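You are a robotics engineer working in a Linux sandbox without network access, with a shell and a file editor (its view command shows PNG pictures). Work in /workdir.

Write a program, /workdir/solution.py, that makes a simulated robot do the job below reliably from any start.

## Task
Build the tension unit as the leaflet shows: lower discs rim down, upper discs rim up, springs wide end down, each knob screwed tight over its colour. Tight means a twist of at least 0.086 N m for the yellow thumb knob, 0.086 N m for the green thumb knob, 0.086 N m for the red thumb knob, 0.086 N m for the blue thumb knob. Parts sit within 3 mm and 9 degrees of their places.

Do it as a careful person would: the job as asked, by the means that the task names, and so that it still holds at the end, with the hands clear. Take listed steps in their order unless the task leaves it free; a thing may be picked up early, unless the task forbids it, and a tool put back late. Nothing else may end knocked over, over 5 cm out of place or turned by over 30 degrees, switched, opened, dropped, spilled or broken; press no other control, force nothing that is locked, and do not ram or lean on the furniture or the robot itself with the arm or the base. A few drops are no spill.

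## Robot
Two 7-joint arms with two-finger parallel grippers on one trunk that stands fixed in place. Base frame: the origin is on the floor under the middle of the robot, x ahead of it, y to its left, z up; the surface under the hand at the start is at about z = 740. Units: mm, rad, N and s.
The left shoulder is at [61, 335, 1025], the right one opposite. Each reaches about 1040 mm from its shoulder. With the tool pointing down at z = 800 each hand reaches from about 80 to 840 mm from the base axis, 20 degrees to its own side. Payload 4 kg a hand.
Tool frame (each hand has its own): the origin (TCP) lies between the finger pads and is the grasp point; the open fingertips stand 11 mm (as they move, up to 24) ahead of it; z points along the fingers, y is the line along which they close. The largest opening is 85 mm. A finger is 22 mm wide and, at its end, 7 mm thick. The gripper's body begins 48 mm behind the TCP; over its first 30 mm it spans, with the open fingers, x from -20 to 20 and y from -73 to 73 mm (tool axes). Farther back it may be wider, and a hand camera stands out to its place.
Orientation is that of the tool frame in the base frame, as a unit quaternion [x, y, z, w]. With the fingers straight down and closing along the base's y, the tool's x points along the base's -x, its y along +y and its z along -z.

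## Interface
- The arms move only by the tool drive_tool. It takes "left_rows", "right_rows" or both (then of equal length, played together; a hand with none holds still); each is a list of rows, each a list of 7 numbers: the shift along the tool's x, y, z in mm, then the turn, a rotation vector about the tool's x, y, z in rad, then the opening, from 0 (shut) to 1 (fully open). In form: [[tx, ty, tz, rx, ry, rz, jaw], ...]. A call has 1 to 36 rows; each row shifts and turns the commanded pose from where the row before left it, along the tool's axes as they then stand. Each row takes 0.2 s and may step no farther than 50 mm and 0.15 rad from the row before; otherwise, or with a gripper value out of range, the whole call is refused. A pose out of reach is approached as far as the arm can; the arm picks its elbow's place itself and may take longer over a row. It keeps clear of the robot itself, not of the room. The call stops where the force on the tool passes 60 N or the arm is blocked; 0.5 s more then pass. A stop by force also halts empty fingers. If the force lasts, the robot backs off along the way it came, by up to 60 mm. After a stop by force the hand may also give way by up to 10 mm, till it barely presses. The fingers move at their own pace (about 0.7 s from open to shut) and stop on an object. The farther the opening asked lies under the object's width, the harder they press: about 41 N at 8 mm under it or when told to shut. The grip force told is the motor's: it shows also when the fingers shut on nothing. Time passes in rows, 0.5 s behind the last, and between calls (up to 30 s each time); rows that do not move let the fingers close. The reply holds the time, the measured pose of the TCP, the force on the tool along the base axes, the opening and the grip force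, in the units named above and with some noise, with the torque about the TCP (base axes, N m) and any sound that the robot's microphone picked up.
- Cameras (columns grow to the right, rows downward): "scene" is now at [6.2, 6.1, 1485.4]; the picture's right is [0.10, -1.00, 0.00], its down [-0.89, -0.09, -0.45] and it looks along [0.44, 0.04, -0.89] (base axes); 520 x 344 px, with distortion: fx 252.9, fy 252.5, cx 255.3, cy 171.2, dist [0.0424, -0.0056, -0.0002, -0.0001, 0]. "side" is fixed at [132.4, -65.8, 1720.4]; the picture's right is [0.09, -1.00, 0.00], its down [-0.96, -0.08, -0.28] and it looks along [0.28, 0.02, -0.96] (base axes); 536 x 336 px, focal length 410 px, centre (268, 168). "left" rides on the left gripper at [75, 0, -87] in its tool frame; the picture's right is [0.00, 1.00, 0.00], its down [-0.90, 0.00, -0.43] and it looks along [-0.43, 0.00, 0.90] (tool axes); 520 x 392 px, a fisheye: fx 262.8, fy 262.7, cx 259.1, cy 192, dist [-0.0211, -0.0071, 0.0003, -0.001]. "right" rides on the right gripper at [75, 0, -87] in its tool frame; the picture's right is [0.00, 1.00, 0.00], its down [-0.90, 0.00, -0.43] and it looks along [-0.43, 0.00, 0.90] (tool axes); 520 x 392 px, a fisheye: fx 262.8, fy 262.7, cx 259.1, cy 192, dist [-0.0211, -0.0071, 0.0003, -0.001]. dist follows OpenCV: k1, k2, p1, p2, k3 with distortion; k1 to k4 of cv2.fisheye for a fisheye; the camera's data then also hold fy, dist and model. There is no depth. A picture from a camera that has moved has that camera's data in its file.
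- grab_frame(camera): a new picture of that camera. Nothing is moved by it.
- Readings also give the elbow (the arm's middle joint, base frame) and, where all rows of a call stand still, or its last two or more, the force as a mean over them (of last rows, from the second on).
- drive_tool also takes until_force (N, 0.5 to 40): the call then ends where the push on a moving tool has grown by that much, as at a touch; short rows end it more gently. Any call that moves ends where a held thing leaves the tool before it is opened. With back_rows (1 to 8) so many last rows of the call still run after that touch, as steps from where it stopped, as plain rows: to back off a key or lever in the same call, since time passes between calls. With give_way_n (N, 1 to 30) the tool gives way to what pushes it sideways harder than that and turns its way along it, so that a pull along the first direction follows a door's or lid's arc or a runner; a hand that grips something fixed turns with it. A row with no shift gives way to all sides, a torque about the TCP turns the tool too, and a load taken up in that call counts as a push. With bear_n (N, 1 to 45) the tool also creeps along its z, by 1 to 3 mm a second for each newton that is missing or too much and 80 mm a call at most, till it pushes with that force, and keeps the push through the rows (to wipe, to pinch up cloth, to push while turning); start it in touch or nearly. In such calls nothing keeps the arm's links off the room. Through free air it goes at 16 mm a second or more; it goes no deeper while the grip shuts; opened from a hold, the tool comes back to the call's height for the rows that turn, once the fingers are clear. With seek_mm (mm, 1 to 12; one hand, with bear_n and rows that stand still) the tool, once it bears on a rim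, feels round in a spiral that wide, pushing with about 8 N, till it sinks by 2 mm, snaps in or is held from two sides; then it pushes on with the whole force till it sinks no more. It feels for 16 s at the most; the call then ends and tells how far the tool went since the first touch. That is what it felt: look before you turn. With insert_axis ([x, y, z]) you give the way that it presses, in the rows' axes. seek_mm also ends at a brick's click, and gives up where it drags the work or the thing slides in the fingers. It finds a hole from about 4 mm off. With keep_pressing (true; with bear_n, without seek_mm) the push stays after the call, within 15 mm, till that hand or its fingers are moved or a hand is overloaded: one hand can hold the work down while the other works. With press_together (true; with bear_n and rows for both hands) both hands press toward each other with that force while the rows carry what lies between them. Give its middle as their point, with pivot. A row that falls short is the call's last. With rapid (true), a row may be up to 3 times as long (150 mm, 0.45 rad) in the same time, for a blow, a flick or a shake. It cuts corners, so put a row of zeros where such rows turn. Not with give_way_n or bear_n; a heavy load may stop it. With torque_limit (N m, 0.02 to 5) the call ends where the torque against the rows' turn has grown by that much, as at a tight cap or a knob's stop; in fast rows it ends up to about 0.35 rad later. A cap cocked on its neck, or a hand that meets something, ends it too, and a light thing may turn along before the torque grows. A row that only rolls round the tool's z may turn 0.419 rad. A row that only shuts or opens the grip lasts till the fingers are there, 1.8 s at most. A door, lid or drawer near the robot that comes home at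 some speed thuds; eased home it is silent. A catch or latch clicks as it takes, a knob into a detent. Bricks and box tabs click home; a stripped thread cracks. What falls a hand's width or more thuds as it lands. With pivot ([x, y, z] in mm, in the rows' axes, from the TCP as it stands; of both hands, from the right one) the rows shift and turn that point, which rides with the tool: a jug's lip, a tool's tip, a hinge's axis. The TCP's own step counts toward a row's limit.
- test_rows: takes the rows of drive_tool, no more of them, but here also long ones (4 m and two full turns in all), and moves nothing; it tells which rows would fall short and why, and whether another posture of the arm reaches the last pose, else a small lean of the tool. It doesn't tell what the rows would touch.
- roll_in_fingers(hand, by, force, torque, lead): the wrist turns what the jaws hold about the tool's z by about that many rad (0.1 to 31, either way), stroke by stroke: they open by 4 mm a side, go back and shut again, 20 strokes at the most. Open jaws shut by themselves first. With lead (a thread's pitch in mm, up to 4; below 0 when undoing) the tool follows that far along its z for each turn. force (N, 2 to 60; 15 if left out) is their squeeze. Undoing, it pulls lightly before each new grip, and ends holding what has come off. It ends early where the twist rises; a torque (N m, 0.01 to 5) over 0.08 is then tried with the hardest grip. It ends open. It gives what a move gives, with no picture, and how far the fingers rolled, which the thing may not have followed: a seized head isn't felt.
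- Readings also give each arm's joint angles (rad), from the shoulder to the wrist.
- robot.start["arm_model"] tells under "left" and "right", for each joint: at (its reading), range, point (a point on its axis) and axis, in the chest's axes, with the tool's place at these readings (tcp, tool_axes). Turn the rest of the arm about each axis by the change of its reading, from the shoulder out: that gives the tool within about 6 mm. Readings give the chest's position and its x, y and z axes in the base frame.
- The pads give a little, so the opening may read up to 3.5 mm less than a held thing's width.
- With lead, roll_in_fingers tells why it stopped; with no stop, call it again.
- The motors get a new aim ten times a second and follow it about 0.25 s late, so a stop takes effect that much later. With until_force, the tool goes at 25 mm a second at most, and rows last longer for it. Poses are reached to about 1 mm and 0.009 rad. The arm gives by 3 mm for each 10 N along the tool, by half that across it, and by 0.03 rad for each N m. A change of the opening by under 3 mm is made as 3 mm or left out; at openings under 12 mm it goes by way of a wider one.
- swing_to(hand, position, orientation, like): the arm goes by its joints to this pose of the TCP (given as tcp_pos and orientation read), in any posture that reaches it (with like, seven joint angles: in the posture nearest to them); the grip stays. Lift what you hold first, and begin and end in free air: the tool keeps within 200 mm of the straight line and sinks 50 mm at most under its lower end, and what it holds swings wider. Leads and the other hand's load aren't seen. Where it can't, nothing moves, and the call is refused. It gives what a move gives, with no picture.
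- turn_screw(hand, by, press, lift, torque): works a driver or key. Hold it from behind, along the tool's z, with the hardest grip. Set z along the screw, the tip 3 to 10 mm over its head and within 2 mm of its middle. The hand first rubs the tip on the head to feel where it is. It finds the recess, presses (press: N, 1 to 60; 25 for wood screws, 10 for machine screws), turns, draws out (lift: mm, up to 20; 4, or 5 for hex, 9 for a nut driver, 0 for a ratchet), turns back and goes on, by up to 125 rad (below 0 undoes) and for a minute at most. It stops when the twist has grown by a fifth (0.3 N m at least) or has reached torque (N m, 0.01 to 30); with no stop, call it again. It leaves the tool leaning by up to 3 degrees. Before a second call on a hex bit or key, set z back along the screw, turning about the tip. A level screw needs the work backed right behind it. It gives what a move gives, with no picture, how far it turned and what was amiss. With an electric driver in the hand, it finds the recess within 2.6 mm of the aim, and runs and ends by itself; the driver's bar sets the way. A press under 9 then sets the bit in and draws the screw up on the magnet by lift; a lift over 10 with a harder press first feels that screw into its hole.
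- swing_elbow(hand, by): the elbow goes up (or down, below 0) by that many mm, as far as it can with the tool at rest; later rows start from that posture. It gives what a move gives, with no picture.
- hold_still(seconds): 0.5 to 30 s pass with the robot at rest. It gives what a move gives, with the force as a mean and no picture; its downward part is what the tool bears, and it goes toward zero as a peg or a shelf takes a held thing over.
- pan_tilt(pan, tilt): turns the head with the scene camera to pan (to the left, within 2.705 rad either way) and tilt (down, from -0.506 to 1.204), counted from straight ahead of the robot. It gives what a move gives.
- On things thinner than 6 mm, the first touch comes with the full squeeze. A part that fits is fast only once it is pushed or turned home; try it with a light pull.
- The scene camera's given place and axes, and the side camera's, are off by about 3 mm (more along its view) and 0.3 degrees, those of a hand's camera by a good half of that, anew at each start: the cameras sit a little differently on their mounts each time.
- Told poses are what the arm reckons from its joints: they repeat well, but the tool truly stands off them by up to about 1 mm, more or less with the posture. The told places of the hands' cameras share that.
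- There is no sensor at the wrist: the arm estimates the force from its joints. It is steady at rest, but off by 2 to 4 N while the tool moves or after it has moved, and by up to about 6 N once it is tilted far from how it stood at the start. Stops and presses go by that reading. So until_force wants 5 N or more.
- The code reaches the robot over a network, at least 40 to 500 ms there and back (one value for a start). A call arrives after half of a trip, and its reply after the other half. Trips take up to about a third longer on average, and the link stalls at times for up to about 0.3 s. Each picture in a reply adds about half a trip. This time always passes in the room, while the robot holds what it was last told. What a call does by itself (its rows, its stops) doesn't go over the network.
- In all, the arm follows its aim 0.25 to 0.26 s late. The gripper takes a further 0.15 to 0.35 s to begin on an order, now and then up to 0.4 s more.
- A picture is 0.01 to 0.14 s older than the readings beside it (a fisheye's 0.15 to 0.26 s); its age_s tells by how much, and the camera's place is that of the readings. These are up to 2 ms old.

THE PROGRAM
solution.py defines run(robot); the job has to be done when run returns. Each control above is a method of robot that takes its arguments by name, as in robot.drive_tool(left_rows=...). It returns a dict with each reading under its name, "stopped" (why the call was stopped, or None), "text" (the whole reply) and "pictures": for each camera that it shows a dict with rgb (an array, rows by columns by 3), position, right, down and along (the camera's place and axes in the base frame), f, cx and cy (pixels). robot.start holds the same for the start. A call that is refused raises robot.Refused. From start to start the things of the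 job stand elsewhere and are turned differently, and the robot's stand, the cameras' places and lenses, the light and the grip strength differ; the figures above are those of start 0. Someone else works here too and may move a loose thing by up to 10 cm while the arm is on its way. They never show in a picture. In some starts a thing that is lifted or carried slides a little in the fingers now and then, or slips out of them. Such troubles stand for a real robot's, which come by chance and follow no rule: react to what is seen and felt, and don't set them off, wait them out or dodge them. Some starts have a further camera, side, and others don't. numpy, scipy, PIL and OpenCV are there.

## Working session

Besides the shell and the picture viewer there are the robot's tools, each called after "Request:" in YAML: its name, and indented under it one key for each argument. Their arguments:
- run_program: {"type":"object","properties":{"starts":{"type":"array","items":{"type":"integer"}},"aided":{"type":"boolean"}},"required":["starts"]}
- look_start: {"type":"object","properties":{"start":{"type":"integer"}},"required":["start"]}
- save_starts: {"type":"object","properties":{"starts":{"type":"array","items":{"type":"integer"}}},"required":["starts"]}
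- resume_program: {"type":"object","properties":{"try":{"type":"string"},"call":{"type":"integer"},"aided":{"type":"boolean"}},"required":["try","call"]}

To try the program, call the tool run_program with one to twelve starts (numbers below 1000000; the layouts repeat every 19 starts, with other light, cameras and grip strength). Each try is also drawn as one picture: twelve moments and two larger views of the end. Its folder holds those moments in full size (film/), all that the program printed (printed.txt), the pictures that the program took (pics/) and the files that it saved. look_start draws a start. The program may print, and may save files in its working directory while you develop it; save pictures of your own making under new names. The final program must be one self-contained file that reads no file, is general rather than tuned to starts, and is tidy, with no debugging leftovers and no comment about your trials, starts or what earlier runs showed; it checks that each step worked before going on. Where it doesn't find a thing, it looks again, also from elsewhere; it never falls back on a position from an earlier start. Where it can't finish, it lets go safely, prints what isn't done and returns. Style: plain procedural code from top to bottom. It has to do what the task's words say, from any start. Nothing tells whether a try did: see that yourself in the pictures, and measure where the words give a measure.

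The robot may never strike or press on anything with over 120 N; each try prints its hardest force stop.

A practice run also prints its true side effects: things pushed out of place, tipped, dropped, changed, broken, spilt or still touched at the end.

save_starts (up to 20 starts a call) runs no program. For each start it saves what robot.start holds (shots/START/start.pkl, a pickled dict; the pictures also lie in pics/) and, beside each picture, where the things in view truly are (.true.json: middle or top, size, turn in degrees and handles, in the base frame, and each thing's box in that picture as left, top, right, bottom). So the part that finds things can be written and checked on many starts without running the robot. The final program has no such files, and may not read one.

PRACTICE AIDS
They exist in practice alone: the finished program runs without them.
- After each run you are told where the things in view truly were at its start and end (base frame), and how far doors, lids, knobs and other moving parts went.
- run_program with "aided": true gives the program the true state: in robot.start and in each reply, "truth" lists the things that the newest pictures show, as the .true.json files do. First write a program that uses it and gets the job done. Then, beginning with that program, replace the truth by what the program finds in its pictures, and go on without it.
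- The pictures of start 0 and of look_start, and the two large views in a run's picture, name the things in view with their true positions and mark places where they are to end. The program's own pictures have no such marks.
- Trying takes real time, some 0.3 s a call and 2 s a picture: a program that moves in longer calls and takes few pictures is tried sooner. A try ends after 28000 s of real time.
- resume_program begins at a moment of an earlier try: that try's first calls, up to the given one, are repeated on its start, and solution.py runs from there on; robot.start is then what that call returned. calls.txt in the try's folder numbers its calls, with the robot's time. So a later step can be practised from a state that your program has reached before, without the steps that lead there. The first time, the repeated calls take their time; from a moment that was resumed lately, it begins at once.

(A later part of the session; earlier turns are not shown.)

```bash
cd /workdir; cat src/h_survey.py src/i_plan.py
```

```text
# ---------------------------------------------------------------- looking over the table

def look(job, hand):
    arm = job.arms[hand]
    return classify(make_view(take_picture(job, hand), arm.mount), arm.cast, opening(job, hand))


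def photograph(job, hand, stations):
    """Pictures from stations given as (ahead of the base, aside, height, roll, pitch)."""
    pictures = []
    for ahead, aside, height, roll, pitch in stations:
        point = np.array([job.base[0] + ahead, job.base[1] + SIDE[hand] * aside, job.table + height])
        travel(job, hand, make_pose(point, wrist_yaw(hand, point, roll), pitch), jaw=FULL_OPENING, rest=1)
        pictures.append(take_picture(job, hand))
    return pictures


def find_base(job):
    """A first place for the base: from the pictures at the start, else by turning the head."""
    pictures = list(job.robot.start['pictures'].values())
    for pan in (.3, 0., .6, -.3, None):
        score, base = max((spot_base(make_view(picture)) for picture in pictures), key=lambda match: match[0])
        if score > 1:
            return base
        if pan is not None:
            job.robot.pan_tilt(pan=pan, tilt=1.)
            pictures = [take_picture(job, 'scene')]
    raise Failed('the base is not found')


def calibrate(job, hand):
    """Learns where this arm finds the base and its own camera; returns its views of the table."""
    change_to(job, hand)
    arm = job.arms[hand]
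    pictures = photograph(job, hand, CLOSE_STATIONS + WIDE_STATIONS[hand])
    matches = sorted((spot_base(make_view(picture)) for picture in pictures[:4]), key=lambda match: -match[0])
    arm.base, arm.mount = fit_base(pictures, np.median([base for _, base in matches[:3]], 0))
    print('CAL', hand, arm.base, np.degrees(arm.base[3]), arm.mount[:3], np.degrees(arm.mount[3:]))
    views = [make_view(picture, arm.mount) for picture in pictures]
    arm.cast = colour_cast(views, arm.base)
    return [classify(view, arm.cast, FULL_OPENING) for view in views]


def ring_colours(views, base):
    """The colour round each post, leftmost first."""
    rings = post_places(base)[:, None] + 14 * heading(np.linspace(0, 2 * np.pi, 24))
    shares = [top_view(views, rings, colour).mean(1) for colour in KNOBS]
    colours = [KNOBS[index] for index in np.argmax(shares, 0)]
    if len(set(colours)) < 4:
        raise Failed('the colours of the rings are not clear')
    return colours


def map_floor(job, views, centre, radius):
    """Notes, near a centre, where the views show the bare table, a tray or some thing."""
    seen, table = top_view(views, job.grid, 'seen'), top_view(views, job.grid, 'table')
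    wood = top_view(views, job.grid + TRAY * UP, 'wood')
    fresh = (seen > .9) & (np.linalg.norm(job.grid[..., :2] - centre[:2], axis=-1) < radius)
    job.relief[fresh] = np.where(table > .35, 0, np.where(wood > .35, TRAY, 25))[fresh]


def from_base(job, points):
    """How far points lie behind the row of posts, and along it from its middle."""
    offsets = points - job.base[:3]
    return offsets @ heading(job.base[3]), abs(offsets @ heading(job.base[3] + np.pi / 2))


def map_table_top(job):
    """The cells behind the table's front edge that the base and its feet leave free."""
    ahead, aside = from_base(job, job.grid)
    bare = morph(morph(np.uint8(job.relief == 0), cv2.MORPH_OPEN, 3), cv2.MORPH_CLOSE, 15)
    return (morph(np.maximum.accumulate(bare), cv2.MORPH_ERODE, 2) > 0) & ((abs(ahead) > 14) | (aside > 136))


def map_tall_things(job, views):
    """Heights of the base, of bulky things beside it and of the leaflets that lean back behind it."""
    ahead, aside = from_base(job, job.grid)
    covered = (job.relief > TRAY) & (np.max([top_view([view], job.grid, 'table') for view in views], 0) < .5)
    feet = cv2.morphologyEx(np.uint8(covered & (ahead > 55)), cv2.MORPH_OPEN, np.ones((7, 31)))
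    tall = np.minimum(2.2 * CELL * np.maximum.accumulate(feet).cumsum(0), 270)
    bulky = morph(morph(np.uint8((job.relief > TRAY) & job.top), cv2.MORPH_CLOSE, 5), cv2.MORPH_OPEN, 10)
    tall = np.maximum(tall, HOVER * np.maximum(bulky * (aside > 280), aside > 410))
    tall[(abs(ahead - 5) < 38) & (aside < 114)] = PLATE
    tall[(abs(ahead - PINS_BEHIND) < 7) & (aside < BAR_LENGTH / 2)] = PLATE + 20
    for post in post_places(job.base):
        tall[np.linalg.norm(job.grid[..., :2] - post[:2], axis=-1) < 13] = POST_TOP + 12
    return tall


def list_parts(job, views, kinds):
    corners = job.grid[0, 0], job.grid[-1, -1]
    return [part for kind in kinds for part in spot(job, views, kind, corners[0][:2], corners[1][:2])]


def survey(job):
    """Finds the base, the parts and what stands in the way; sets aside what only looks like a part."""
    job.base = find_base(job)
    views = []
    for hand in ('right', 'left'):
        views += calibrate(job, hand)
        job.base = job.arms[hand].base
    job.table = np.mean([arm.base[2] for arm in job.arms.values()]) - PLATE
    job.colours = ring_colours(views, job.base)
    job.grid = level_grid(job.base[:2] - [260, 420], job.base[:2] + [300, 480], job.table, CELL)
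    job.relief = np.zeros(job.grid.shape[:2])
    map_floor(job, views, job.base, np.inf)
    job.top = map_table_top(job)
    job.tall = map_tall_things(job, views)
    job.parts = list_parts(job, views, ('bar', 'disc', 'spring') + KNOBS)
    surplus = []
    for kind, count in (('disc', 8), ('spring', 4), *zip(KNOBS, [1] * 4)):
        alike = [part for part in job.parts if part.kind == kind]
        trayed = [part for part in alike if part.wood > .25 and count > 1]
        alike.sort(key=lambda part: min((apart(part, other) for other in trayed), default=0) / 100 - part.score)
        surplus += alike[count:]
    for part in surplus:
        forget(job, part)
    job.foreign = [thing for thing in surplus if all(apart(thing, part) > 30 for part in job.parts)]
    for part in job.parts: print('PART', part.kind, part.place, '%.2f' % part.score, '%.2f' % part.wood)
    for part in job.foreign: print('FOREIGN', part.kind, part.place, '%.2f' % part.score)


def look_from(job, hand, stations):
    arm = job.arms[hand]
    return [classify(make_view(picture, arm.mount), arm.cast, FULL_OPENING) for picture in photograph(job, hand, stations)]


def search(job, hand, kind, stations):
    """Looks over the table anew for a kind of part."""
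    change_to(job, hand)
    views = look_from(job, hand, stations)
    map_floor(job, views, job.arms[hand].pose, 150)
    note(job, views[0], kind, list_parts(job, views, [kind]))


def odd_cells(job, views, base, kind):
    """A grid on the plate and, where no stack hides it, how much each cell fails to show the bare plate."""
    cells = level_grid((-28, -102), (33 if kind == 'bar' else 19, 103), 2, CELL)
    grid = base[:3] + cells @ Rotation.from_rotvec(base[3] * UP).as_matrix().T

    def from_posts(points):
        return np.linalg.norm(points[..., :2] - post_places(base)[:, None, None, :2], axis=-1)

    odd, counts, radii = 0, 0, from_posts(grid)
    for view in views:
        rise = (view.origin - grid) / (view.origin - grid)[..., 2:]
        seen = np.all([from_posts(grid + height * rise).min(0) > (15 if height < 16 or kind in KNOBS else 10)
                       for height in range(0, 48, 5)], 0)
        seen &= (top_view([view], grid, 'seen') > .9) & (abs(radii.min(0) - RING_RADIUS) > 2.5)
        rings = sum(top_view([view], grid, colour) * (radius < RING_RADIUS) for colour, radius in zip(job.colours, radii))
        white = (top_view([view], grid, 'metal') + top_view([view], grid, 'wood')) * (radii.min(0) > RING_RADIUS)
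        odd = odd + seen * np.maximum(1 - rings - white, top_view([view], grid, 'sharp'))
        counts = counts + seen
    return grid, odd / np.maximum(counts, 1)


def spot_on_plate(job, hand, kind):
    """The place of a part that lies loose on the base's plate, or None."""
    grid, odd = odd_cells(job, look_from(job, hand, PLATE_STATIONS), job.arms[hand].base, kind)
    kernel = np.ones((4, 70)) / 280 if kind == 'bar' else ring_kernel(0, SHAPES[kind].width / 2, CELL)
    score = cv2.filter2D(odd, -1, kernel, borderType=cv2.BORDER_CONSTANT)
    print('   stray', score.max(), grid[np.unravel_index(score.argmax(), score.shape)])
    return grid[np.unravel_index(score.argmax(), score.shape)] if score.max() > .16 else None


def note(job, view, kind, found):
    """Adds the parts found, and drops known ones where the view shows bare floor."""
    known = [part for part in job.parts if part.kind == kind]
    job.parts += [part for part in found if all(apart(part, other) > 15 for other in known)]
    for part in known:
        bare = top_view([view], part.place + level_grid((-6, -6), (7, 7), 0, 3), 'floor').mean() > .9
        if bare and all(apart(part, other) > 15 for other in found):
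            forget(job, part)


def forget(job, part):
    job.parts = [known for known in job.parts if known is not part]


# ---------------------------------------------------------------- choosing how to take and bring a part

def obstacles(job, part=None, post=None):
    """Heights of what is in the way, bare and with a margin, leaving out a part or a post."""
    small, tall = job.relief.copy(), job.tall.copy()
    if part is not None:
        offsets = job.grid[..., :2] - part.place[:2]
        if part.kind == 'bar':
            along = heading(part.yaw)[:2]
            offsets = offsets - np.clip(offsets @ along, -BAR_LENGTH / 2, BAR_LENGTH / 2)[..., None] * along
        small[(np.linalg.norm(offsets, axis=-1) < SHAPES[part.kind].width / 2 + 7) & (small > TRAY)] = 0
    if post is not None:
        tall[np.linalg.norm(job.grid[..., :2] - post[:2], axis=-1) < 14] = PLATE
    heights = np.maximum(small, tall).astype(np.float32)
    return np.array([heights, cv2.dilate(heights, np.uint8(ring_kernel(0, 9, CELL) > 0))])


def crowding(job, heights, pose, width):
    """How deep the gripper would reach into obstacles and, counting less, into their margins."""
    points = pose[:3] + gripper_points(width) @ tool_axes(pose).T
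    depths = job.table + heights[(slice(None), *cells_of(job, points))] - points[:, 2]
    return np.clip(depths, 0, 25).sum(1) @ [1, .15]


def way_with_load(job, hand, kind, goal, front=0):
    """Poses that bring a held part low over the table to above a goal, at last from that far in front of it."""
    start, gate = job.arms[hand].pose, shifted(goal, -front * heading(job.base[3]))
    way = [start, shifted(start, [min(gate[0] - start[0], 0), 0, 0]), gate]
    heights = np.clip(obstacles(job)[1] + 14, 42, HOVER)
    load = np.outer(np.linspace(-.5, .5, 11), [BAR_LENGTH * (kind == 'bar'), 0, 0]) + TIP * UP
    points = np.r_[gripper_points(SHAPES[kind].width), load]
    level = 0
    for pose in np.concatenate([np.linspace(a, b, 30) for a, b in zip(way, way[1:])]):
        offsets = points @ tool_axes(pose).T
        level = max(level, job.table + (heights[cells_of(job, pose[:3] + offsets)] - offsets[:, 2]).max())
    way = [at_height(pose, level) for pose in way] + [over(job, gate), over(job, goal)] * (front > 0)
    return [within_reach(hand, pose) for pose in way]


def suits_arm(job, hand, pose):
    """Whether, with the elbow up, a steep hand's wrist bends its usual way and is clear of the robot and the leaflets."""
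    fingers, span = tool_axes(pose)[:, 2], stretch(hand, pose)
    wrist = pose[:3] - WRIST * fingers
    dip = (np.arccos((span ** 2 + FOREARM ** 2 - UPPER_ARM ** 2) / (2 * span * FOREARM))
           - np.arcsin((wrist[2] - SHOULDER[hand][2]) / span))
    outward = fingers @ heading(azimuth(hand, wrist))
    along, under = outward * np.cos(dip) - fingers[2] * np.sin(dip), -outward * np.sin(dip) - fingers[2] * np.cos(dip)
    return span > 400 and 230 < wrist[0] < job.base[0] + 30 and -.2 < along < .85 and under > -.1


def usable_poses(job, hand, point, yaw, pitch):
    """The pose with that yaw, as a list that is empty where the arm cannot take it."""
    roll = (SIDE[hand] * (yaw - azimuth(hand, point))) % (2 * np.pi)
    pose = make_pose(point, wrist_yaw(hand, point, roll), pitch)
    usable = .1 < roll < 5.6 and 250 < stretch(hand, pose) <= REACH
    return [pose] if usable and (abs(pitch) <= STEEP or (1 < roll < 4.4 and suits_arm(job, hand, pose))) else []


def all_yaws(hand, point):
    return wrist_yaw(hand, point, np.arange(.12, 5.6, .13))


def seat_of(job, hand, step):
    """Where the middle of a step's part is let go, as this arm finds it."""
    base = job.arms[hand].base
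    place = base[:3] + PINS_BEHIND * heading(base[3]) if step.kind == 'bar' else post_places(base)[step.post]
    return place + (step.height - PLATE) * UP


def delivery(job, hand, heights, step, offset, pitch):
    """The best (cost, pose) that brings a part, held at an offset in the tool, to its seat with that pitch."""
    seat = seat_of(job, hand, step)
    if abs(pitch) > step.most_pitch:
        return np.inf, None
    yaws = job.arms[hand].base[3] + np.array([-.5, .5]) * np.pi if step.kind == 'bar' else all_yaws(hand, seat)
    options = [(np.inf, None)]
    for yaw in yaws:
        for pose in usable_poses(job, hand, seat, yaw, pitch):
            pose = shifted(pose, -tool_axes(pose) @ offset)
            if stretch(hand, shifted(pose, step.drop * UP)) <= REACH + 6:
                cost = crowding(job, heights, pose, SHAPES[step.kind].width + 9) * (step.kind != 'bar')
                options.append((cost + 1.5 * abs(pose[3] - azimuth(hand, seat)), pose))
    return min(options, key=lambda option: option[0])


def grasps(job, hand, part, up):
    """All ways to take a part whose vector up should be upright: (pose, the pitch that makes it so)."""
    tilt, toward = np.arccos(np.clip(up[2], -1, 1)), np.arctan2(up[1], up[0])
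    if 0 < tilt < np.pi:
        sides = [(toward, -tilt), (toward + np.pi, tilt)]
    elif part.kind == 'bar':
        sides = [(part.yaw, 0), (part.yaw + np.pi, 0)]
    else:
        sides = [(yaw, -tilt) for yaw in all_yaws(hand, part.place)]
    pitches = np.arange(-.4, .81, .05) if tilt else np.outer([0, .04, .08, .14, .2, .3, .4], [1, -1]).ravel()[1:]
    floor = job.table + TRAY * (part.wood > .4 and abs(up[2]) == 1) + .5
    for yaw, aligned in sides:
        for pitch in pitches:
            for pose in usable_poses(job, hand, part.place, yaw, pitch):
                pose = shifted(pose, (SHAPES[part.kind].depth - TIP) * tool_axes(pose)[:, 2])
                yield shifted(pose, max(floor - lowest(pose), 0) * UP), (pitch - aligned + np.pi) % (2 * np.pi) - np.pi


def plan_grasps(job, hand, part, step, up):
    """Ways to take a part, best first. Where none brings it to its seat, it is to be set down on the way."""
    near_part, near_seat = obstacles(job, part=part), obstacles(job, post=seat_of(job, hand, step))
    askew = part.kind == 'disc' and abs(up[2]) < 1
    plans, deliveries = [], {}
    for pose, pitch in grasps(job, hand, part, up * np.sign(up[2]) if askew else up):
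        offset = (part.place - pose[:3]) @ tool_axes(pose)
        if round(pitch, 3) not in deliveries:
            deliveries[round(pitch, 3)] = delivery(job, hand, near_seat, step, offset, pitch)
        cost, goal = deliveries[round(pitch, 3)]
        direct = goal is not None and not askew
        if not direct:
            unturned = abs(pitch - np.clip(pitch, *SET_DOWN_PITCH))
            cost = 60 + 100 * unturned
            if part.kind == 'disc' and unturned > 1.2:
                cost, pitch = 260, pose[4:] @ heading(pose[3])[:2]
        cost += crowding(job, near_part, pose, SHAPES[part.kind].jaw) * (1 if direct else 3)
        cost += 1.5 * abs(pose[3] - azimuth(hand, pose))
        cost += sum(20 * angle + 10 * angle ** 2 for angle in (np.linalg.norm(pose[4:]), direct * abs(pitch)))
        cost += 30 * sum(np.linalg.norm((pose - missed) * [1, 1, 1, 20, 20, 20]) < 10 for missed in job.missed)
        plans.append(SimpleNamespace(cost=cost, pose=pose, pitch=pitch, offset=offset, direct=direct))
    return sorted(plans, key=lambda plan: plan.cost)


def choose_hand(job, part, step):
    """The hand that would do best with a part if it stood upright, and the pose in which it would take it."""
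    options = [(plans[0].cost + 4 * (hand != job.hand) + .02 * stretch(hand, plans[0].pose), hand, plans[0].pose)
               for hand in HANDS for plans in [plan_grasps(job, hand, part, step, UP)] if plans]
    print('   hands', [(round(float(c), 1), h) for c, h, p in options])
    return min(options, key=lambda option: option[0])[1:] if options else (None, None)


def free_places(job, hand, kind, seat):
    """Bare spots before the base, with their costs, that this hand reaches and so does the one nearer to a seat."""
    room = cv2.distanceTransform(np.uint8((obstacles(job)[0] == 0) & job.top), cv2.DIST_L2, 3) * CELL
    if kind == 'bar':
        room = cv2.erode(room, np.ones((1, int(BAR_LENGTH / CELL))))
    cost = np.linalg.norm(job.grid - (job.base[:3] - [110, 0, PLATE]), axis=-1) / 10 - 2 * np.minimum(room, 55)
    for name in (hand, min(HANDS, key=lambda name: np.linalg.norm(seat - SHOULDER[name]))):
        cost += np.maximum(np.linalg.norm(job.grid[..., :2] - SHOULDER[name][:2], axis=-1) - 660, 0)
    cost, places = cost[::12, ::12].ravel(), job.grid[::12, ::12].reshape(-1, 3)
    return [(cost[index], places[index]) for index in np.argsort(cost)[:16]]


def plan_set_down(job, hand, kind, step, plan):
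    """The pose in which to let a held part go on a bare spot, as nearly upright as the hand can turn it, and the spot."""
    heights, shape, options = obstacles(job), SHAPES[kind], []
    for cost, place in free_places(job, hand, kind, seat_of(job, hand, step)):
        for pitch in np.clip(plan.pitch, *SET_DOWN_PITCH) * np.array([1, .92, .84, .3]):
            askew = abs(plan.pitch - pitch)
            rest = abs(np.cos(askew)) * shape.height / 2 + abs(np.sin(askew)) * shape.width / 2
            for yaw in ([-np.pi / 2, np.pi / 2] if kind == 'bar' else all_yaws(hand, place)):
                for pose in usable_poses(job, hand, place + rest * UP, yaw, pitch):
                    pose = shifted(pose, -tool_axes(pose) @ plan.offset)
                    pose = shifted(pose, max(job.table + 1 - lowest(pose), 0) * UP)
                    options.append((cost + 100 * askew + 3 * crowding(job, heights, pose, shape.jaw)
                                    + abs(pose[3] - azimuth(hand, place)), pose, place))
    print('   set down', min(options, key=lambda option: option[0]))
    return min(options, key=lambda option: option[0])[1:]
```

```bash
cd /workdir; cat src/j_act.py src/k_main.py; cat dev/harness.py dev/sc1.py dev/sc2.py dev/mini.py
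```

```text
# ---------------------------------------------------------------- handling parts

def inspect(job, hand, part, pose):
    """Looks at a part from two places and measures it; returns whether it is there as expected."""
    shape = SHAPES[part.kind]
    hover = over(job, pose)
    heights = obstacles(job)
    forward, sideways = heading(hover[3]), heading(hover[3] + np.pi / 2)
    asides = [shifted(hover, by) for by in (65 * forward, 60 * sideways, -60 * sideways)]
    costs = [crowding(job, heights, shifted(pose, -30 * UP), shape.jaw) + max(stretch(hand, pose) - REACH, 0)
             + max(pose[0] - job.base[0] - 20, 0) / 5 + 3 * index for index, pose in enumerate(asides)]
    views = []
    for pose in (asides[np.argmin(costs)], hover):
        travel(job, hand, pose, jaw=shape.jaw, rest=1)
        views.append(look(job, hand))
        found = spot(job, views[-1:], part.kind, part.place[:2] - 140, part.place[:2] + 140)
        nearest = min(found, key=lambda other: apart(part, other), default=None)
        print('   near', None if nearest is None else (nearest.place - part.place, round(float(nearest.score), 2)))
        if nearest is None or apart(part, nearest) > 15:
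            forget(job, part)
            note(job, views[-1], part.kind, found)
            return False
    part.place, part.wood = nearest.place, nearest.wood
    map_floor(job, views, part.place, 120)
    if part.kind == 'bar':
        part.yaw = nearest.yaw
    if (measure_bar if part.kind == 'bar' else measure_round)(views, part, job.table):
        return True
    job.doubts.append(part.place)
    return False


def holds(job, hand, kind):
    return job.arms[hand].jaw == 0 and abs(opening(job, hand) - SHAPES[kind].width + 1) < 4.5


def lower_gently(job, hand, goal, force):
    """Lowers the hand until it is at the goal or touches something; returns how far it stays above."""
    for _ in range(3):
        before = job.arms[hand].pose[2]
        if move(job, hand, goal, step=5, until_force=force) or before - job.arms[hand].pose[2] < 2.5:
            break
    return measured(job, hand)[0][2] - goal[2]


def pick_up(job, hand, part, plan):
    """Takes a part; returns whether the fingers hold it."""
    near = shifted(plan.pose, max(job.table + 32 - lowest(plan.pose), part.place[2] + 16 - lowest(plan.pose)) * UP)
    if not move(job, hand, *way_to(job, hand, plan.pose), near, jaw=SHAPES[part.kind].jaw):
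        return False
    if not move(job, hand, plan.pose, step=5, until_force=12):
        short = job.arms[hand].pose[2] - plan.pose[2]
        if short > 3:
            return False
        move(job, hand, shifted(plan.pose, (short + 1) * UP))
    plan.offset = (part.place - job.arms[hand].pose[:3]) @ tool_axes(plan.pose)
    set_jaw(job, hand, 0)
    return holds(job, hand, part.kind)


def let_go(job, hand, kind):
    set_jaw(job, hand, SHAPES[kind].width + 8)


def set_down(job, hand, part, step, plan):
    """Puts a held part on a bare spot, from where it is taken anew."""
    goal, place = plan_set_down(job, hand, part.kind, step, plan)
    move(job, hand, *way_with_load(job, hand, part.kind, goal), shifted(goal, 20 * UP))
    if opening(job, hand) > 4:
        lower_gently(job, hand, goal, 8)
    set_jaw(job, hand, max(opening(job, hand), SHAPES[part.kind].width) + 14)
    part.place, part.axis, part.yaw, part.wood = place + 8 * UP, None, np.pi / 2, 0
    job.relief[np.linalg.norm(job.grid - place, axis=-1) < 15] = 25


def feel_for_hole(job, hand):
    """Lets the robot feel round until the held part sinks onto the post, then sets the tool straight again."""
    pose = job.arms[hand].pose
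    drive(job, hand, [[0] * 6] * 2, bear_n=8, seek_mm=5, insert_axis=[float(v) for v in -tool_axes(pose)[2]])
    move(job, hand, np.r_[job.arms[hand].pose[:3], pose[3:]])


def thread_on(job, hand, step, goal):
    """Lowers a held bar, disc or spring over its pins or post; returns whether it went down."""
    if lower_gently(job, hand, goal, 8) < step.drop - 14:
        return True
    if step.kind == 'bar':
        for along in (2, -2, 4, -4, 6, -6):
            aim = shifted(goal, along * heading(goal[3]))
            move(job, hand, shifted(job.arms[hand].pose, 4 * UP), at_height(aim, job.arms[hand].pose[2] + 4))
            if not holds(job, hand, 'bar'):
                return False
            if lower_gently(job, hand, aim, 8) < step.drop - 14:
                return True
        return False
    feel_for_hole(job, hand)
    return job.arms[hand].pose[2] - goal[2] < step.drop - 14


def roll_to(job, hand, joint, lead=0., **options):
    """Rolls the wrist to that angle, following a thread's lead."""
    count = int(abs(joint - last_joint(job, hand)) / .41) + 1
    angle = (joint - last_joint(job, hand)) / count
    drive(job, hand, [[0, 0, lead * angle / (2 * np.pi), 0, 0, angle]] * count, **options)


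def start_thread(job, hand, goal):
    """Turns a held knob onto its post; returns whether a light pull shows that the thread has caught."""
    arm = job.arms[hand]
    for attempt in range(3):
        move(job, hand, np.r_[goal[:2], goal[2] + 5, arm.pose[3], goal[4:]])
        roll_to(job, hand, -2.4)
        lower_gently(job, hand, shifted(arm.pose, -13 * UP), 8)
        if attempt or arm.pose[2] > goal[2] + 2:
            feel_for_hole(job, hand)
        drive(job, hand, [[0, 0, 1.5, 0, 0, 0]])
        roll_to(job, hand, 2.4, THREAD_PITCH, torque_limit=.4)
        seated, level = arm.pose, measured(job, hand)[0][2]
        drive(job, hand, [[*(2 * UP @ arm.axes), 0, 0, 0]] * 3)
        if not holds(job, hand, 'knob'):
            return False
        if measured(job, hand)[0][2] - level < 2:
            move(job, hand, at_height(seated, level))
            return True
    return False


def screw_on(job, hand, goal):
    """Starts a held knob and turns it until the twist has twice risen to the tight one; returns whether it started."""
    if not start_thread(job, hand, goal):
        return False
    level, turns, stops = measured(job, hand)[0][2], 0, 0
    let_go(job, hand, 'knob')
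    if job.hook(job, hand, 'screw'): return True
    while turns < 2 * THREAD_TURNS and stops < 2:
        roll_to(job, hand, 0)
        move(job, hand, np.r_[goal[:2], level - THREAD_PITCH * min(turns, THREAD_TURNS), job.arms[hand].pose[3], goal[4:]])
        job.reading = job.robot.roll_in_fingers(hand=hand, by=4 * np.pi, lead=THREAD_PITCH, torque=TWIST)
        assume_commanded(job, hand, *measured(job, hand))
        rolled = float(job.reading['fingers rolled'])
        turns += rolled / (2 * np.pi)
        stops = 0 if not job.reading['stopped'] else stops + 1 if rolled < 1 else 1
        print('   turns', turns, stops)
    if stops < 2 or turns < THREAD_TURNS / 2:
        raise Failed('the knob does not run down its thread')
    return True


def bring_home(job, hand, step, plan):
    """Carries a held part to its seat and fits it; returns whether that worked."""
    heights = obstacles(job, post=seat_of(job, hand, step))
    goal = delivery(job, hand, heights, step, plan.offset, plan.pitch)[1]
    if goal is None or not plan.direct:
        return False
    way = way_with_load(job, hand, step.kind, goal, 62 + PINS_BEHIND * (step.kind == 'bar'))
    if not move(job, hand, *way, shifted(goal, step.drop * UP)) or not holds(job, hand, step.kind):
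        return False
    job.hook(job, hand, 'over')
    if step.kind in KNOBS:
        return screw_on(job, hand, goal)
    if not thread_on(job, hand, step, goal) or not holds(job, hand, step.kind):
        return False
    let_go(job, hand, step.kind)
    return True


# ---------------------------------------------------------------- lost parts

def clear_plate(job, hand, step):
    """Takes a part that lies loose on the plate to the table; returns whether there was one."""
    place = spot_on_plate(job, hand, step.kind)
    if place is None:
        return False
    shape, heights, options = SHAPES[step.kind], obstacles(job), []
    for yaw in (job.base[3] + np.array([-.5, .5]) * np.pi if step.kind == 'bar' else all_yaws(hand, place)):
        for along in (0, -3, 3, -6, 6, -9, 9):
            for pose in usable_poses(job, hand, place + along * heading(yaw) + (TIP - 1) * UP, yaw, 0):
                cost = sum(crowding(job, heights[[0, 0]], pose, width) for width in (shape.jaw, shape.width - 4))
                options.append((cost * (step.kind != 'bar') + 2 * abs(along) + abs(pose[3] - azimuth(hand, place)), pose))
    cost, goal = min(options, key=lambda option: option[0])
    print('   clear', goal, cost)
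    if cost > 40:
        return False
    travel(job, hand, goal, jaw=shape.jaw)
    if lower_gently(job, hand, goal, 7) > 1:
        move(job, hand, shifted(job.arms[hand].pose, 2 * UP))
    set_jaw(job, hand, 0)
    if opening(job, hand) > 4:
        part = SimpleNamespace(kind=step.kind, place=place)
        set_down(job, hand, part, step, SimpleNamespace(pitch=0, offset=(TIP - shape.height / 2) * UP))
        job.parts.append(part)
    else:
        set_jaw(job, hand, shape.jaw)
    return True


def pinch_at_seat(job, hand, step):
    """Shuts the fingers round a post at the level of a step's part; returns whether the part is there."""
    offset = (TIP + step.feel - step.height) * UP
    goal = delivery(job, hand, obstacles(job, post=seat_of(job, hand, step)), step, offset, 0)[1]
    if goal is None:
        return False
    travel(job, hand, goal, jaw=SHAPES[step.kind].jaw)
    if lower_gently(job, hand, goal, 7) > 2:
        return False
    set_jaw(job, hand, 0)
    return holds(job, hand, step.kind) and opening(job, hand) > SHAPES[step.kind].width - 5


def recover(job, hand, step):
    """Looks for a part that has left the fingers; returns whether it had fallen onto its post and is now fitted."""
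    lost_at, known = job.arms[hand].pose[:3], list(job.parts)
    ahead, toward = min(lost_at[0] - job.base[0], -40), SIDE[hand] * (lost_at[1] - job.base[1])
    search(job, hand, step.kind, [(ahead, toward + by, 200, .3, 0) for by in (40, -40)])
    if step.kind != 'bar' and np.linalg.norm((lost_at - seat_of(job, hand, step))[:2]) < 30:
        fitted = pinch_at_seat(job, hand, step) and (step.kind not in KNOBS or screw_on(job, hand, job.arms[hand].pose))
        let_go(job, hand, step.kind)
        if fitted:
            return True
    for _ in range(3):
        if any(all(part is not other for other in known) for part in job.parts) or not clear_plate(job, hand, step):
            break
    return False


# ---------------------------------------------------------------- the job

def make_steps(colours):
    """The leaflet's steps. A part is let go with its middle at height, after a slow way down of drop;
    fingertips at the level feel find it on its post."""
    def at_posts(name, kind, **values):
        return [SimpleNamespace(name=f'{name} at {colour}', kind=kind or colour, post=post, **values)
                for post, colour in enumerate(colours)]

    return ([SimpleNamespace(name='eyelet bar', kind='bar', height=33.5, drop=22, most_pitch=STEEP, sense=1)]
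            + at_posts('lower disc', 'disc', height=38, drop=37, feel=30.5, most_pitch=STEEP, sense=1)
            + at_posts('upper disc', 'disc', height=46, drop=29, feel=39.5, most_pitch=STEEP, sense=-1)
            + at_posts('spring', 'spring', height=54, drop=28, feel=45, most_pitch=STEEP, sense=1)
            + at_posts('knob', None, height=72, drop=10, feel=65.5, most_pitch=.09, sense=1))


def doubts(job, part):
    """How often a part at this place could not be measured or taken."""
    return sum(np.linalg.norm(place[:2] - part.place[:2]) < 12 for place in job.doubts)


def next_part(job, step):
    """The known part that suits a step best; where there is none, the table is searched again."""
    def suits(part):
        return part.axis is None or part.kind != 'disc' or part.axis[2] * step.sense > -1

    for hand in (job.hand, 'left' if job.hand == 'right' else 'right'):
        if not any(part.kind == step.kind and doubts(job, part) != 2 for part in job.parts):
            search(job, hand, step.kind, WIDE_STATIONS[hand])
    if not any(part.kind == step.kind for part in job.parts):
        clear_plate(job, job.hand, step)
    alike = [part for part in job.parts if part.kind == step.kind]
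    if not alike:
        raise Failed('the part is not found')
    return min(alike, key=lambda part: (doubts(job, part) + 2.5 * (not suits(part)), abs(part.place[1] - job.base[1])))


def do_step(job, step):
    for _ in range(24):
        part = next_part(job, step)
        hand, pose = choose_hand(job, part, step)
        if hand is None:
            forget(job, part)
            continue
        change_to(job, hand)
        if not inspect(job, hand, part, pose) or (part.kind == 'disc' and next_part(job, step) is not part):
            continue
        plans = plan_grasps(job, hand, part, step, part.axis * step.sense)
        if not plans:
            continue
        plan = plans[0]
        print('   plan', plan)
        if pick_up(job, hand, part, plan):
            job.hook(job, hand, 'picked', step)
            if bring_home(job, hand, step, plan):
                forget(job, part)
                return
            if holds(job, hand, part.kind):
                set_down(job, hand, part, step, plan)
            else:
                print('LOST', job.arms[hand].pose)
                job.hook(job, hand, 'lost')
                forget(job, part)
                if recover(job, hand, step):
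                    return
        else:
            print('MISSED')
            job.doubts.append(part.place)
            job.missed.append(plan.pose)
            set_jaw(job, hand, SHAPES[part.kind].jaw)
    raise Failed('it did not work in many attempts')


def run(robot):
    job = SimpleNamespace(robot=robot, reading=robot.start, table=NOMINAL_TABLE, hand=None, arms={}, parts=[], foreign=[], doubts=[], missed=[])
    job.hook = getattr(robot, 'hook')
    for hand in HANDS:
        job.arms[hand] = SimpleNamespace(jaw=FULL_OPENING)
        assume_commanded(job, hand, *measured(job, hand))
    try:
        survey(job)
        for step in make_steps(job.colours):
            print('STEP', step.name)
            do_step(job, step)
        print('ALL DONE')
    except Failed as trouble:
        print('Not done:', trouble)
    for hand in HANDS:
        park(job, hand)


# ---- dev harness
import time as _time
DEV = {}
np.set_printoptions(suppress=True, precision=2, linewidth=200)
class _Spy:
    def __init__(s, robot):
        s._r = robot; s.start = robot.start; s.Refused = robot.Refused; s.n = 0; s.truth = []; s.drop = None
    def hook(s, job, hand, tag, step=None):
        if tag == 'picked':
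            s.drop = DEV['drop'](job, hand, step) if 'drop' in DEV else None; s.arm = job.arms[hand]
        if tag == 'screw': return DEV.get('noscrew')
    def __getattr__(s, name):
        f = getattr(s._r, name)
        def call(**kw):
            if s.drop is not None and name == 'drive_tool':
                key = [k for k in kw if 'rows' in k][0]; rows = kw[key]; p, a, path = s.arm.place, s.arm.axes, []
                for x in rows: p, a = p + a @ x[:3], a @ Rotation.from_rotvec(x[3:6]).as_matrix(); path.append(p)
                k = int(s.drop * len(rows)) if s.drop < 1 else int(np.argmax(np.linalg.norm((np.array(path) - p)[:, :2], axis=1) < s.drop)); s.drop = None
                rows = [list(x) for x in (rows + [[0] * 7] * 3)[:k + 3]]
                for x in rows[k:]: x[6] = .5
                print('   DROP at row', k, 'of', len(kw[key])); f(**{key: rows}); r = f(**{key: [[0] * 7]}); r['stopped'] = 'dropped'; s.n += 2
            else: r = f(**kw); s.n += 1
            if 'truth' in r: s.truth = r['truth']
            if name == 'grab_frame':
                print('   #%d pic %s t=%s' % (s.n, kw['camera'], r.get('t'))); return r
            h = kw.get('hand') or ('left' if 'left_rows' in kw else 'right')
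            extra = [l for l in r['text'].split('\n') if not l.startswith(('t:', 'left', 'right', 'chest', 'head', 'truth'))]
            if h + '_tcp_pos' not in r: print('   #%d' % s.n, name, r['text']); return r
            R = Rotation.from_quat(r[h + '_orientation']).as_matrix()
            print('   #%d t=%.1f %s %s n=%d %s' % (s.n, r['t'], name[:5], h[0], len(kw.get(h + '_rows', [])), {k: v for k, v in kw.items() if 'rows' not in k and k != 'hand'} or ''),
                  r[h + '_tcp_pos'], 'yaw %.3f z(%.3f %.3f)' % (np.arctan2(-R[0, 1], R[1, 1]), R[0, 2], R[1, 2]), 'op', r[h + '_opening'], 'g', r[h + '_grip_force'],
                  'F', r[h + '_wrist_force'], 'Tz', r[h + '_ft_torque'][2], 'q', np.array(r[h + '_joint angles'][2:]), [e[:110] for e in extra] or '')
            return r
        return call
_run = run
def run(robot):
    try: _run(_Spy(robot))
    except Exception:
        import traceback; print('CRASH', traceback.format_exc())
    print('cpu', round(_time.process_time(), 1)); print(('.' * 100 + '\n') * DEV.get('dots', 22))

# scenario: forced drops
_rng = None; _count = {}
def _drop(job, hand, step):
    _count[step.name] = _count.get(step.name, 0) + 1
    if _count[step.name] > 1 or _rng.random() > {'bar': .6, 'disc': .4, 'spring': .6}.get(step.kind, .6): return None
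    return float(_rng.choice([40, 40, 5])) if _rng.random() < .7 else float(_rng.uniform(.15, .6))
DEV.update(drop=_drop, noscrew=True)
_run1 = run
def run(robot):
    global _rng
    _rng = np.random.default_rng(int(robot.start['pictures']['scene']['rgb'].sum())); _run1(robot)
def _find(robot, job, hand, p):
    for dx in (0, 20, -20):
        move(job, hand, at_height(job.arms[hand].pose, 800), make_pose([p[0] + dx, p[1], 850], -.3), jaw=60, rest=1)
        take_picture(job, hand)
        ds = [t for t in robot.truth if 'disc' in t['name'] and np.linalg.norm(t['centre'] - p) < 110]
        if ds:
            t = min(ds, key=lambda t: np.linalg.norm(t['centre'] - p)); print('TRUE', t['centre'], t['yaw'], t['tilt']); return np.array(t['centre'])
    print('TRUE none'); job.none = getattr(job, 'none', 0) + 1; assert job.none < 5; return p
def _push(job, hand, p, q, extra=1.5):
    d = q - p; yaw = np.arctan2(d[1], d[0]) + np.pi / 2; yaw = (yaw + .3 + np.pi / 2) % np.pi - np.pi / 2 - .3
    u = d / np.linalg.norm(d)
    pose = make_pose([p[0], p[1], 765], yaw)
    move(job, hand, at_height(pose, 800), shifted(pose, 10 * UP), jaw=31)
    lower_gently(job, hand, shifted(pose, -5 * UP), 6)
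    low = shifted(at_height(pose, job.arms[hand].pose[2]), -extra * UP)
    move(job, hand, low, shifted(low, d + u * (opening(job, hand) / 2 - 12.3)), step=10, rest=1)
    move(job, hand, shifted(job.arms[hand].pose, -2 * u + 3 * UP), shifted(job.arms[hand].pose, -2 * u + 15 * UP))
def _run(robot):
    job = _mini(robot); hand = 'left'; p = home = np.array([329., 146, 742]); home = np.array([345., 140, 742]); rng = np.random.default_rng(2)
    G = lambda: job.reading['left_grip_force']
    for trial in range(16):
        p = _find(robot, job, hand, p)
        if np.linalg.norm(p - home) > 10: _push(job, hand, p, home); p = _find(robot, job, hand, home)
        pitch = (.2, .35, 0, .5)[trial % 4]
        pose = make_pose([p[0] + rng.uniform(-.7, .7), p[1] + rng.uniform(-.7, .7), 740], rng.uniform(1.2, 1.9), -pitch)
        pose = shifted(pose, -tool_axes(pose) @ [-10 * np.sign(tool_axes(pose)[2, 0]) * (pitch != 0), 0, 23])
        move(job, hand, shifted(pose, 50 * UP), shifted(pose, 12 * UP), jaw=30)
        lower_gently(job, hand, shifted(pose, -5 * UP), 6)
        touch = at_height(pose, job.arms[hand].pose[2]); tries = []; w = 23.8
        for _ in range(6):
            move(job, hand, touch, jaw=30, rest=3); move(job, hand, shifted(touch, -2.5 * UP))
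            move(job, hand, shifted(touch, -2.5 * UP), jaw=w, rest=4); tries.append((round(w, 2), opening(job, hand), G()))
            if G() < 14:
                move(job, hand, shifted(touch, 2 * UP), step=2, rest=2); tries.append(G())
                if G() > 2: break
                w -= .4
            else: w += .3
        a = shifted(touch, 6 * UP)
        move(job, hand, a, step=3, rest=2); ok = [G()]
        for _ in range(2):
            if G() > 1: move(job, hand, shifted(a, [0, -30, 0]), a, shifted(a, [30, 0, 0]), a, step=15); ok.append(G())
        move(job, hand, shifted(touch, 1 * UP))
        print('RES', pitch, round(touch[2] - pose[2], 1), tries, ok, opening(job, hand))
        set_jaw(job, hand, 36)

def _mini(robot, base=(467., 140, 768, 0)):
    job = SimpleNamespace(robot=robot, reading=robot.start, table=740.5, hand='left', arms={}, parts=[], foreign=[], doubts=[], missed=[], base=np.array(base))
    for hand in HANDS:
        job.arms[hand] = SimpleNamespace(jaw=FULL_OPENING)
        assume_commanded(job, hand, *measured(job, hand))
    return job
```

```bash
cd /workdir; ls; ls tries 2>/dev/null | tail -20; cat ev.sh lg.sh; cat dev/ed.py
```

```text
dev
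ev.sh
lg.sh
mk.sh
pics
runs
shots
solution.py
src
start0
tr.py
v
#!/bin/bash
# ev.sh run [from] [to]: events only
W=400 ./lg.sh $1 "${2:-STEP}" "${3:-zzzz}" | grep -v " pic \|hook\|costs\|holes\|^   rim" | awk '!/^   #/ || /passed its limit|blocked|left the tool|seek|short|thud/' | sed -e "s/plan namespace//; s/, offset=.*direct=/ /; s/\['stops so far[^']*', //; s/stopped in row//; s/ moved .*//; s/\(\.[0-9][0-9]\)[0-9]*/\1/g; s/  */ /g; s/{'bear_n.*} / SEEK /" | cut -c1-${W:-150}
#!/bin/bash
# lg.sh run from to : compact log
sed -e 's/np.float64//g; s/np.float32//g; s/the commanded pose is now the measured one//; s/ drive / /; s/array//g' runs/$1/printed.txt | grep -v '^\.\.\.\.' | awk -v a="${2:-CAL}" -v b="${3:-zzzz}" '$0~a{p=1} p&&$0~b&&!($0~a){exit} p' | cut -c1-${W:-230}
def sub(f,a,b,n=1):
    f='/workdir/src/'+f if '/' not in f else f
    s=open(f).read(); assert s.count(a)>=1,(f,a); open(f,'w').write(s.replace(a,b) if n==0 else s.replace(a,b,n))
def repl(f,start,end,new):
    "replace from the line starting with start up to (not including) end"
    f='/workdir/src/'+f
    s=open(f).read(); a=s.index(start); b=s.index(end,a+1) if end else len(s); open(f,'w').write(s[:a]+new+s[b:])
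```

View /workdir/start0/pics/000_side.png

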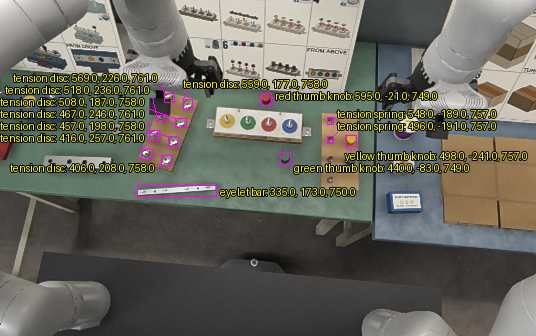

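```bash
cd /workdir; ls runs | tail -30 | tr '\n' ' '; W=170 ./ev.sh 018_start17 "STEP" | grep -v "hands\|near " | head -120
```

```text
017_start14 017_start16 017_start17 017_start18 018_start14 018_start16 018_start17 018_start18 019_start14 020_start14 021_start14 022_start14 023_start19 023_start20 023_start21 023_start22 023_start23 023_start24 023_start25 023_start26 023_start27 023_start28 023_start29 023_start30 024_start14 025_start14 026_start14 027_start14 028_start14 029_start14 STEP eyelet bar
 bar [406.52 122.91 752.16 413.59 226.49 750.75] 103.82
 (cost=(5.81), pose=([410.06, 174.7 , 767.45, 1.5 , 0. , 0. ]), pitch=(0.0) True)
STEP lower disc at yellow
 fit disc [501.39 329.74 758.54] [0. 0. 1.] misfit 0.01
 (cost=(5.69), pose=([501.39, 329.74, 776.54, 0.11, 0. , 0. ]), pitch=(0.0) True)
STEP lower disc at green
 fit disc [451.26 346.28 758.54] [0. 0. 1.] misfit 0.04
 (cost=(4.11), pose=([451.26, 346.28, 776.54, 0.15, 0. , 0. ]), pitch=(0.0) True)
STEP lower disc at red
 fit disc [401.63 362.9 758.54] [0. 0. 1.] misfit 0.03
 (cost=(7.05), pose=([401.63, 362.9 , 776.54, 1.25, 0. , 0. ]), pitch=(0.0) True)
STEP lower disc at blue
 fit disc [352.91 380.19 758.54] [0. 0. 1.] misfit 0.02
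 (cost=(15.33), pose=([352.91, 380.19, 776.54, 1.19, 0. , 0. ]), pitch=(0.0) True)
 DROP at row 9 of 19
LOST [455.2 61.9 806.6 0.1 -0. 0. ]
 fit disc [463.29 136.57 743.23] [0. 0. 1.] misfit 0.04
 (cost=(4.56), pose=([463.29, 136.57, 764.54, 0.06, 0. , 0. ]), pitch=(0.0) True)
MISSED
 fit disc [515.62 376.75 761.54] [-0. -0. -1.] misfit 0.03
 fit disc [467.07 392.94 761.54] [-0. -0. -1.] misfit 0.07
 fit disc [417.23 409.53 761.54] [-0. -0. -1.] misfit 0.05
 fit disc [368.11 426.45 761.54] [-0. -0. -1.] misfit 0.06
 fit disc [516.28 377.14 761.54] [-0. -0. -1.] misfit 0.04
 (cost=(192.53), pose=([512.49, 365.47, 774.71, 1.26, 0.23, 0.71]), pitch=(-2.39) False)
 set down ((7.28), ([386.26, 215.19, 758.05, 1.02, -0.68, -1.11]), ([377.22, 200.38, 740.04]))
 fit disc [383.68 214.89 742.68] [0. 0. 1.] misfit 0.02
 (cost=(1.56), pose=([383.68, 214.89, 764.54, -0.23, 0. , 0. ]), pitch=(0.0) True)
MISSED
 fit disc [384.1 215.76 742.11] [0. 0. 1.] misfit 0.03
 (cost=(2.10), pose=([384.1 , 215.76, 764.54, 0.29, 0. , 0. ]), pitch=(0.0) True)
 #139 t=256.2 l n=1 [385.0, 215.5, 768.5] yaw 0.28 z(0.00 0.00) op 0.0 g 23.8 F [-0.2, -0.4, 0.8] Tz -0.05 q [-0.69 2.17 0.92 0.56 1.62] ' 1 (left hand): the force on the
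MISSED
 fit disc [384.11 216.08 742.52] [0. 0. 1.] misfit 0.03
 (cost=(3.07), pose=([384.11, 216.08, 764.54, 0.81, 0. , 0. ]), pitch=(0.0) True)
MISSED
 fit disc [467.22 392.59 761.54] [-0. -0. -1.] misfit 0.05
 (cost=(188.53), pose=([465.48, 379.8 , 774.08, 1.44, 0.11, 0.79]), pitch=(-2.34) False)
 set down ((13.77), ([415.47, 258.04, 758.05, 4.12, 0.73, 1.07]), ([425.22, 272.38, 740.04]))
 fit disc [419.46 264.03 742.21] [0. 0. 1.] misfit 0.02
 (cost=(1.37), pose=([419.46, 264.03, 764.54, -0.07, 0. , 0. ]), pitch=(0.0) True)
MISSED
 fit disc [420.65 263.92 742.77] [0. 0. 1.] misfit 0.03
 (cost=(2.37), pose=([420.65, 263.92, 764.54, 0.45, 0. , 0. ]), pitch=(0.0) True)
MISSED
 fit disc [423.16 259.77 742.23] [0. 0. 1.] misfit 0.03
 (cost=(2.94), pose=([423.16, 259.77, 764.54, 0.96, 0. , 0. ]), pitch=(0.0) True)
MISSED
 fit disc [417.72 409.3 761.54] [-0. -0. -1.] misfit 0.05
 (cost=(188.74), pose=([418.5 , 396.41, 774.08, 1.63, -0.05, 0.8 ]), pitch=(-2.34) False)
 set down ((22.67), ([360.46, 48.14, 758.05, 1.14, -0.54, -1.18]), ([353.22, 32.38, 740.04]))
 fit disc [362.08 46.19 743.38] [0. 0. 1.] misfit 0.03
 (cost=(1.77), pose=([362.08, 46.19, 764.54, -0.64, 0. , 0. ]), pitch=(0.0) True)
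 #204 t=386.2 l n=1 [362.1, 45.7, 768.7] yaw -0.64 z(0.00 -0.00) op 0.0 g 18.9 F [-0.6, -0.3, 0.4] Tz -0.1 q [-0.87 1.94 0.97 0.79 2.15] ' 1 (left hand): the held thing l
MISSED
 fit disc [464.07 137.01 743.73] [0. 0. 1.] misfit 0.09
 (cost=(10.52), pose=([464.07, 137.01, 764.54, 3.18, 0. , 0. ]), pitch=(0.0) True)
 #212 t=404.7 l n=1 [464.9, 136.2, 768.7] yaw -3.10 z(0.00 0.00) op 0.0 g 23.9 F [0.1, 0.6, 0.6] Tz -0.24 q [-0.01 1.85 0.01 0.57 -0.5 ] ' 1 (left hand): the held thing l
MISSED
 fit disc [362.81 46.1 741.84] [0. 0. 1.] misfit 0.02
 (cost=(1.98), pose=([362.81, 46.1 , 764.54, -0.12, 0. , 0. ]), pitch=(0.0) True)
MISSED
 fit disc [463.34 133.67 744.9 ] [0. 0. 1.] misfit 0.13
Not done: it did not work in many attempts
cpu 35.7
```

```bash
cd /workdir; grep -h "^PART spring\|^FOREIGN" runs/023_*/printed.txt | awk '{print $1, $2, $(NF-1), $NF}' | sort | uniq -c | sort -k4 | head -70; grep -h "near" runs/023_*/printed.txt | sed 's/.*), //; s/)//' | sort -n | uniq -c | head -40; grep -n "print(\|hook" src/*.py | cut -c1-120
```

```text
      1 PART spring 0.86 0.85
      2 PART spring 0.86 0.86
      1 PART spring 0.87 0.43
      5 PART spring 0.87 0.86
      6 PART spring 0.87 0.87
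      2 PART spring 0.88 0.87
     11 PART spring 0.88 0.88
      3 PART spring 0.88 0.89
      3 PART spring 0.89 0.88
      9 PART spring 0.89 0.89
      1 PART spring 0.89 0.90
      1 PART spring 0.90 0.29
      1 PART spring 0.90 0.89
      1 PART spring 0.90 0.90
      1 PART spring 0.91 0.91
      2 FOREIGN spring 751.83] 0.74
      1 FOREIGN spring 751.83] 0.80
      1 FOREIGN spring 751.83] 0.84
      2 FOREIGN spring 751.83] 0.92
      2 FOREIGN spring 751.83] 0.93
      1 FOREIGN spring 751.83] 0.94
      1 FOREIGN spring 751.93] 0.73
      1 FOREIGN spring 751.93] 0.74
      1 FOREIGN spring 751.93] 0.78
      2 FOREIGN spring 751.93] 0.79
      2 FOREIGN spring 751.93] 0.93
      1 FOREIGN spring 751.93] 0.94
      2 FOREIGN blue 751.97] 0.51
      1 FOREIGN spring 751.97] 0.77
      1 FOREIGN spring 751.97] 0.84
      1 FOREIGN spring 751.97] 0.92
      2 FOREIGN spring 751.97] 0.93
      2 FOREIGN spring 751.97] 0.94
      1 FOREIGN spring 751.98] 0.74
      2 FOREIGN spring 751.98] 0.76
      1 FOREIGN spring 751.98] 0.80
      1 FOREIGN spring 751.98] 0.81
      1 FOREIGN spring 751.98] 0.92
      3 FOREIGN spring 751.98] 0.93
      5 FOREIGN spring 751.98] 0.94
      1 FOREIGN spring 752.02] 0.72
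      1 FOREIGN spring 752.02] 0.76
      1 FOREIGN spring 752.02] 0.82
      1 FOREIGN spring 752.02] 0.91
      1 FOREIGN spring 752.02] 0.92
      2 FOREIGN spring 752.02] 0.93
      1 FOREIGN spring 752.02] 0.94
      1 FOREIGN blue 752.04] 0.51
      2 FOREIGN spring 752.04] 0.85
      1 FOREIGN spring 752.04] 0.91
      1 FOREIGN spring 752.04] 0.92
      2 FOREIGN spring 752.04] 0.93
      1 FOREIGN spring 752.04] 0.94
      1 FOREIGN spring 752.11] 0.71
      1 FOREIGN spring 752.11] 0.80
      2 FOREIGN spring 752.11] 0.93
      2 FOREIGN spring 752.11] 0.94
      3 FOREIGN spring 752.16] 0.93
      2 FOREIGN spring 752.16] 0.94
      1 FOREIGN spring 752.18] 0.84
      1 FOREIGN spring 752.18] 0.91
      1 FOREIGN spring 752.18] 0.92
      2 FOREIGN spring 752.18] 0.93
      1 FOREIGN spring 752.18] 0.94
      1 FOREIGN blue 752.24] 0.52
      2 FOREIGN spring 752.24] 0.74
      1 FOREIGN spring 752.24] 0.76
      1 FOREIGN spring 752.24] 0.79
      1 FOREIGN spring 752.24] 0.81
      1 FOREIGN spring 752.24] 0.90
      6    near None
      1 0.65
      1 0.66
      2 0.7
      4 0.72
      2 0.73
      6 0.74
      1 0.75
      1 0.76
      3 0.77
      7 0.78
      5 0.79
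      2 0.8
      7 0.81
      6 0.82
      3 0.83
      3 0.84
      2 0.85
      3 0.86
      4 0.87
     11 0.88
     16 0.89
     50 0.9
     91 0.91
     61 0.92
     30 0.93
     59 0.94
    106 0.95
src/g_fit.py:39:    print('   costs', [(round(float(c), 1), round(float(a[2]), 2), round(p[2])) for c, p, a in sorted(fi
src/g_fit.py:75:        print('   rim', rim_contrast(views, place, axis), hub_height(views, place, axis), place[2], hole
src/g_fit.py:83:    print('   fit', part.kind, place, axis, 'misfit %.3f' % misfit, 'moved', place - part.place)
src/g_fit.py:105:        print('   holes', [(round(float(d), 2), on_level(v, p, guess[2])) for v, p, d in dots])
src/g_fit.py:112:    print('   bar', holes.ravel(), np.linalg.norm(holes[1] - holes[0]))
src/h_survey.py:38:    print('CAL', hand, arm.base, np.degrees(arm.base[3]), arm.mount[:3], np.degrees(arm.mount[3:]))
src/h_survey.py:119:    for part in job.parts: print('PART', part.kind, part.place, '%.2f' % part.score, '%.2f' % part.w
src/h_survey.py:120:    for part in job.foreign: print('FOREIGN', part.kind, part.place, '%.2f' % part.score)
src/h_survey.py:162:    print('   stray', score.max(), grid[np.unravel_index(score.argmax(), score.shape)])
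src/i_plan.py:132:    print('   hands', [(round(float(c), 1), h) for c, h, p in options])
src/i_plan.py:161:    print('   set down', min(options, key=lambda option: option[0]))
src/j_act.py:18:        print('   near', None if nearest is None else (nearest.place - part.place, round(float(nearest.s
src/j_act.py:134:    if job.hook(job, hand, 'screw'): return True
src/j_act.py:143:        print('   turns', turns, stops)
src/j_act.py:158:    job.hook(job, hand, 'over')
src/j_act.py:181:    print('   clear', goal, cost)
src/k_main.py:52:        print('   plan', plan)
src/k_main.py:54:            job.hook(job, hand, 'picked', step)
src/k_main.py:61:                print('LOST', job.arms[hand].pose)
src/k_main.py:62:                job.hook(job, hand, 'lost')
src/k_main.py:67:            print('MISSED')
src/k_main.py:76:    job.hook = getattr(robot, 'hook')
src/k_main.py:83:            print('STEP', step.name)
src/k_main.py:85:        print('ALL DONE')
src/k_main.py:87:        print('Not done:', trouble)
```

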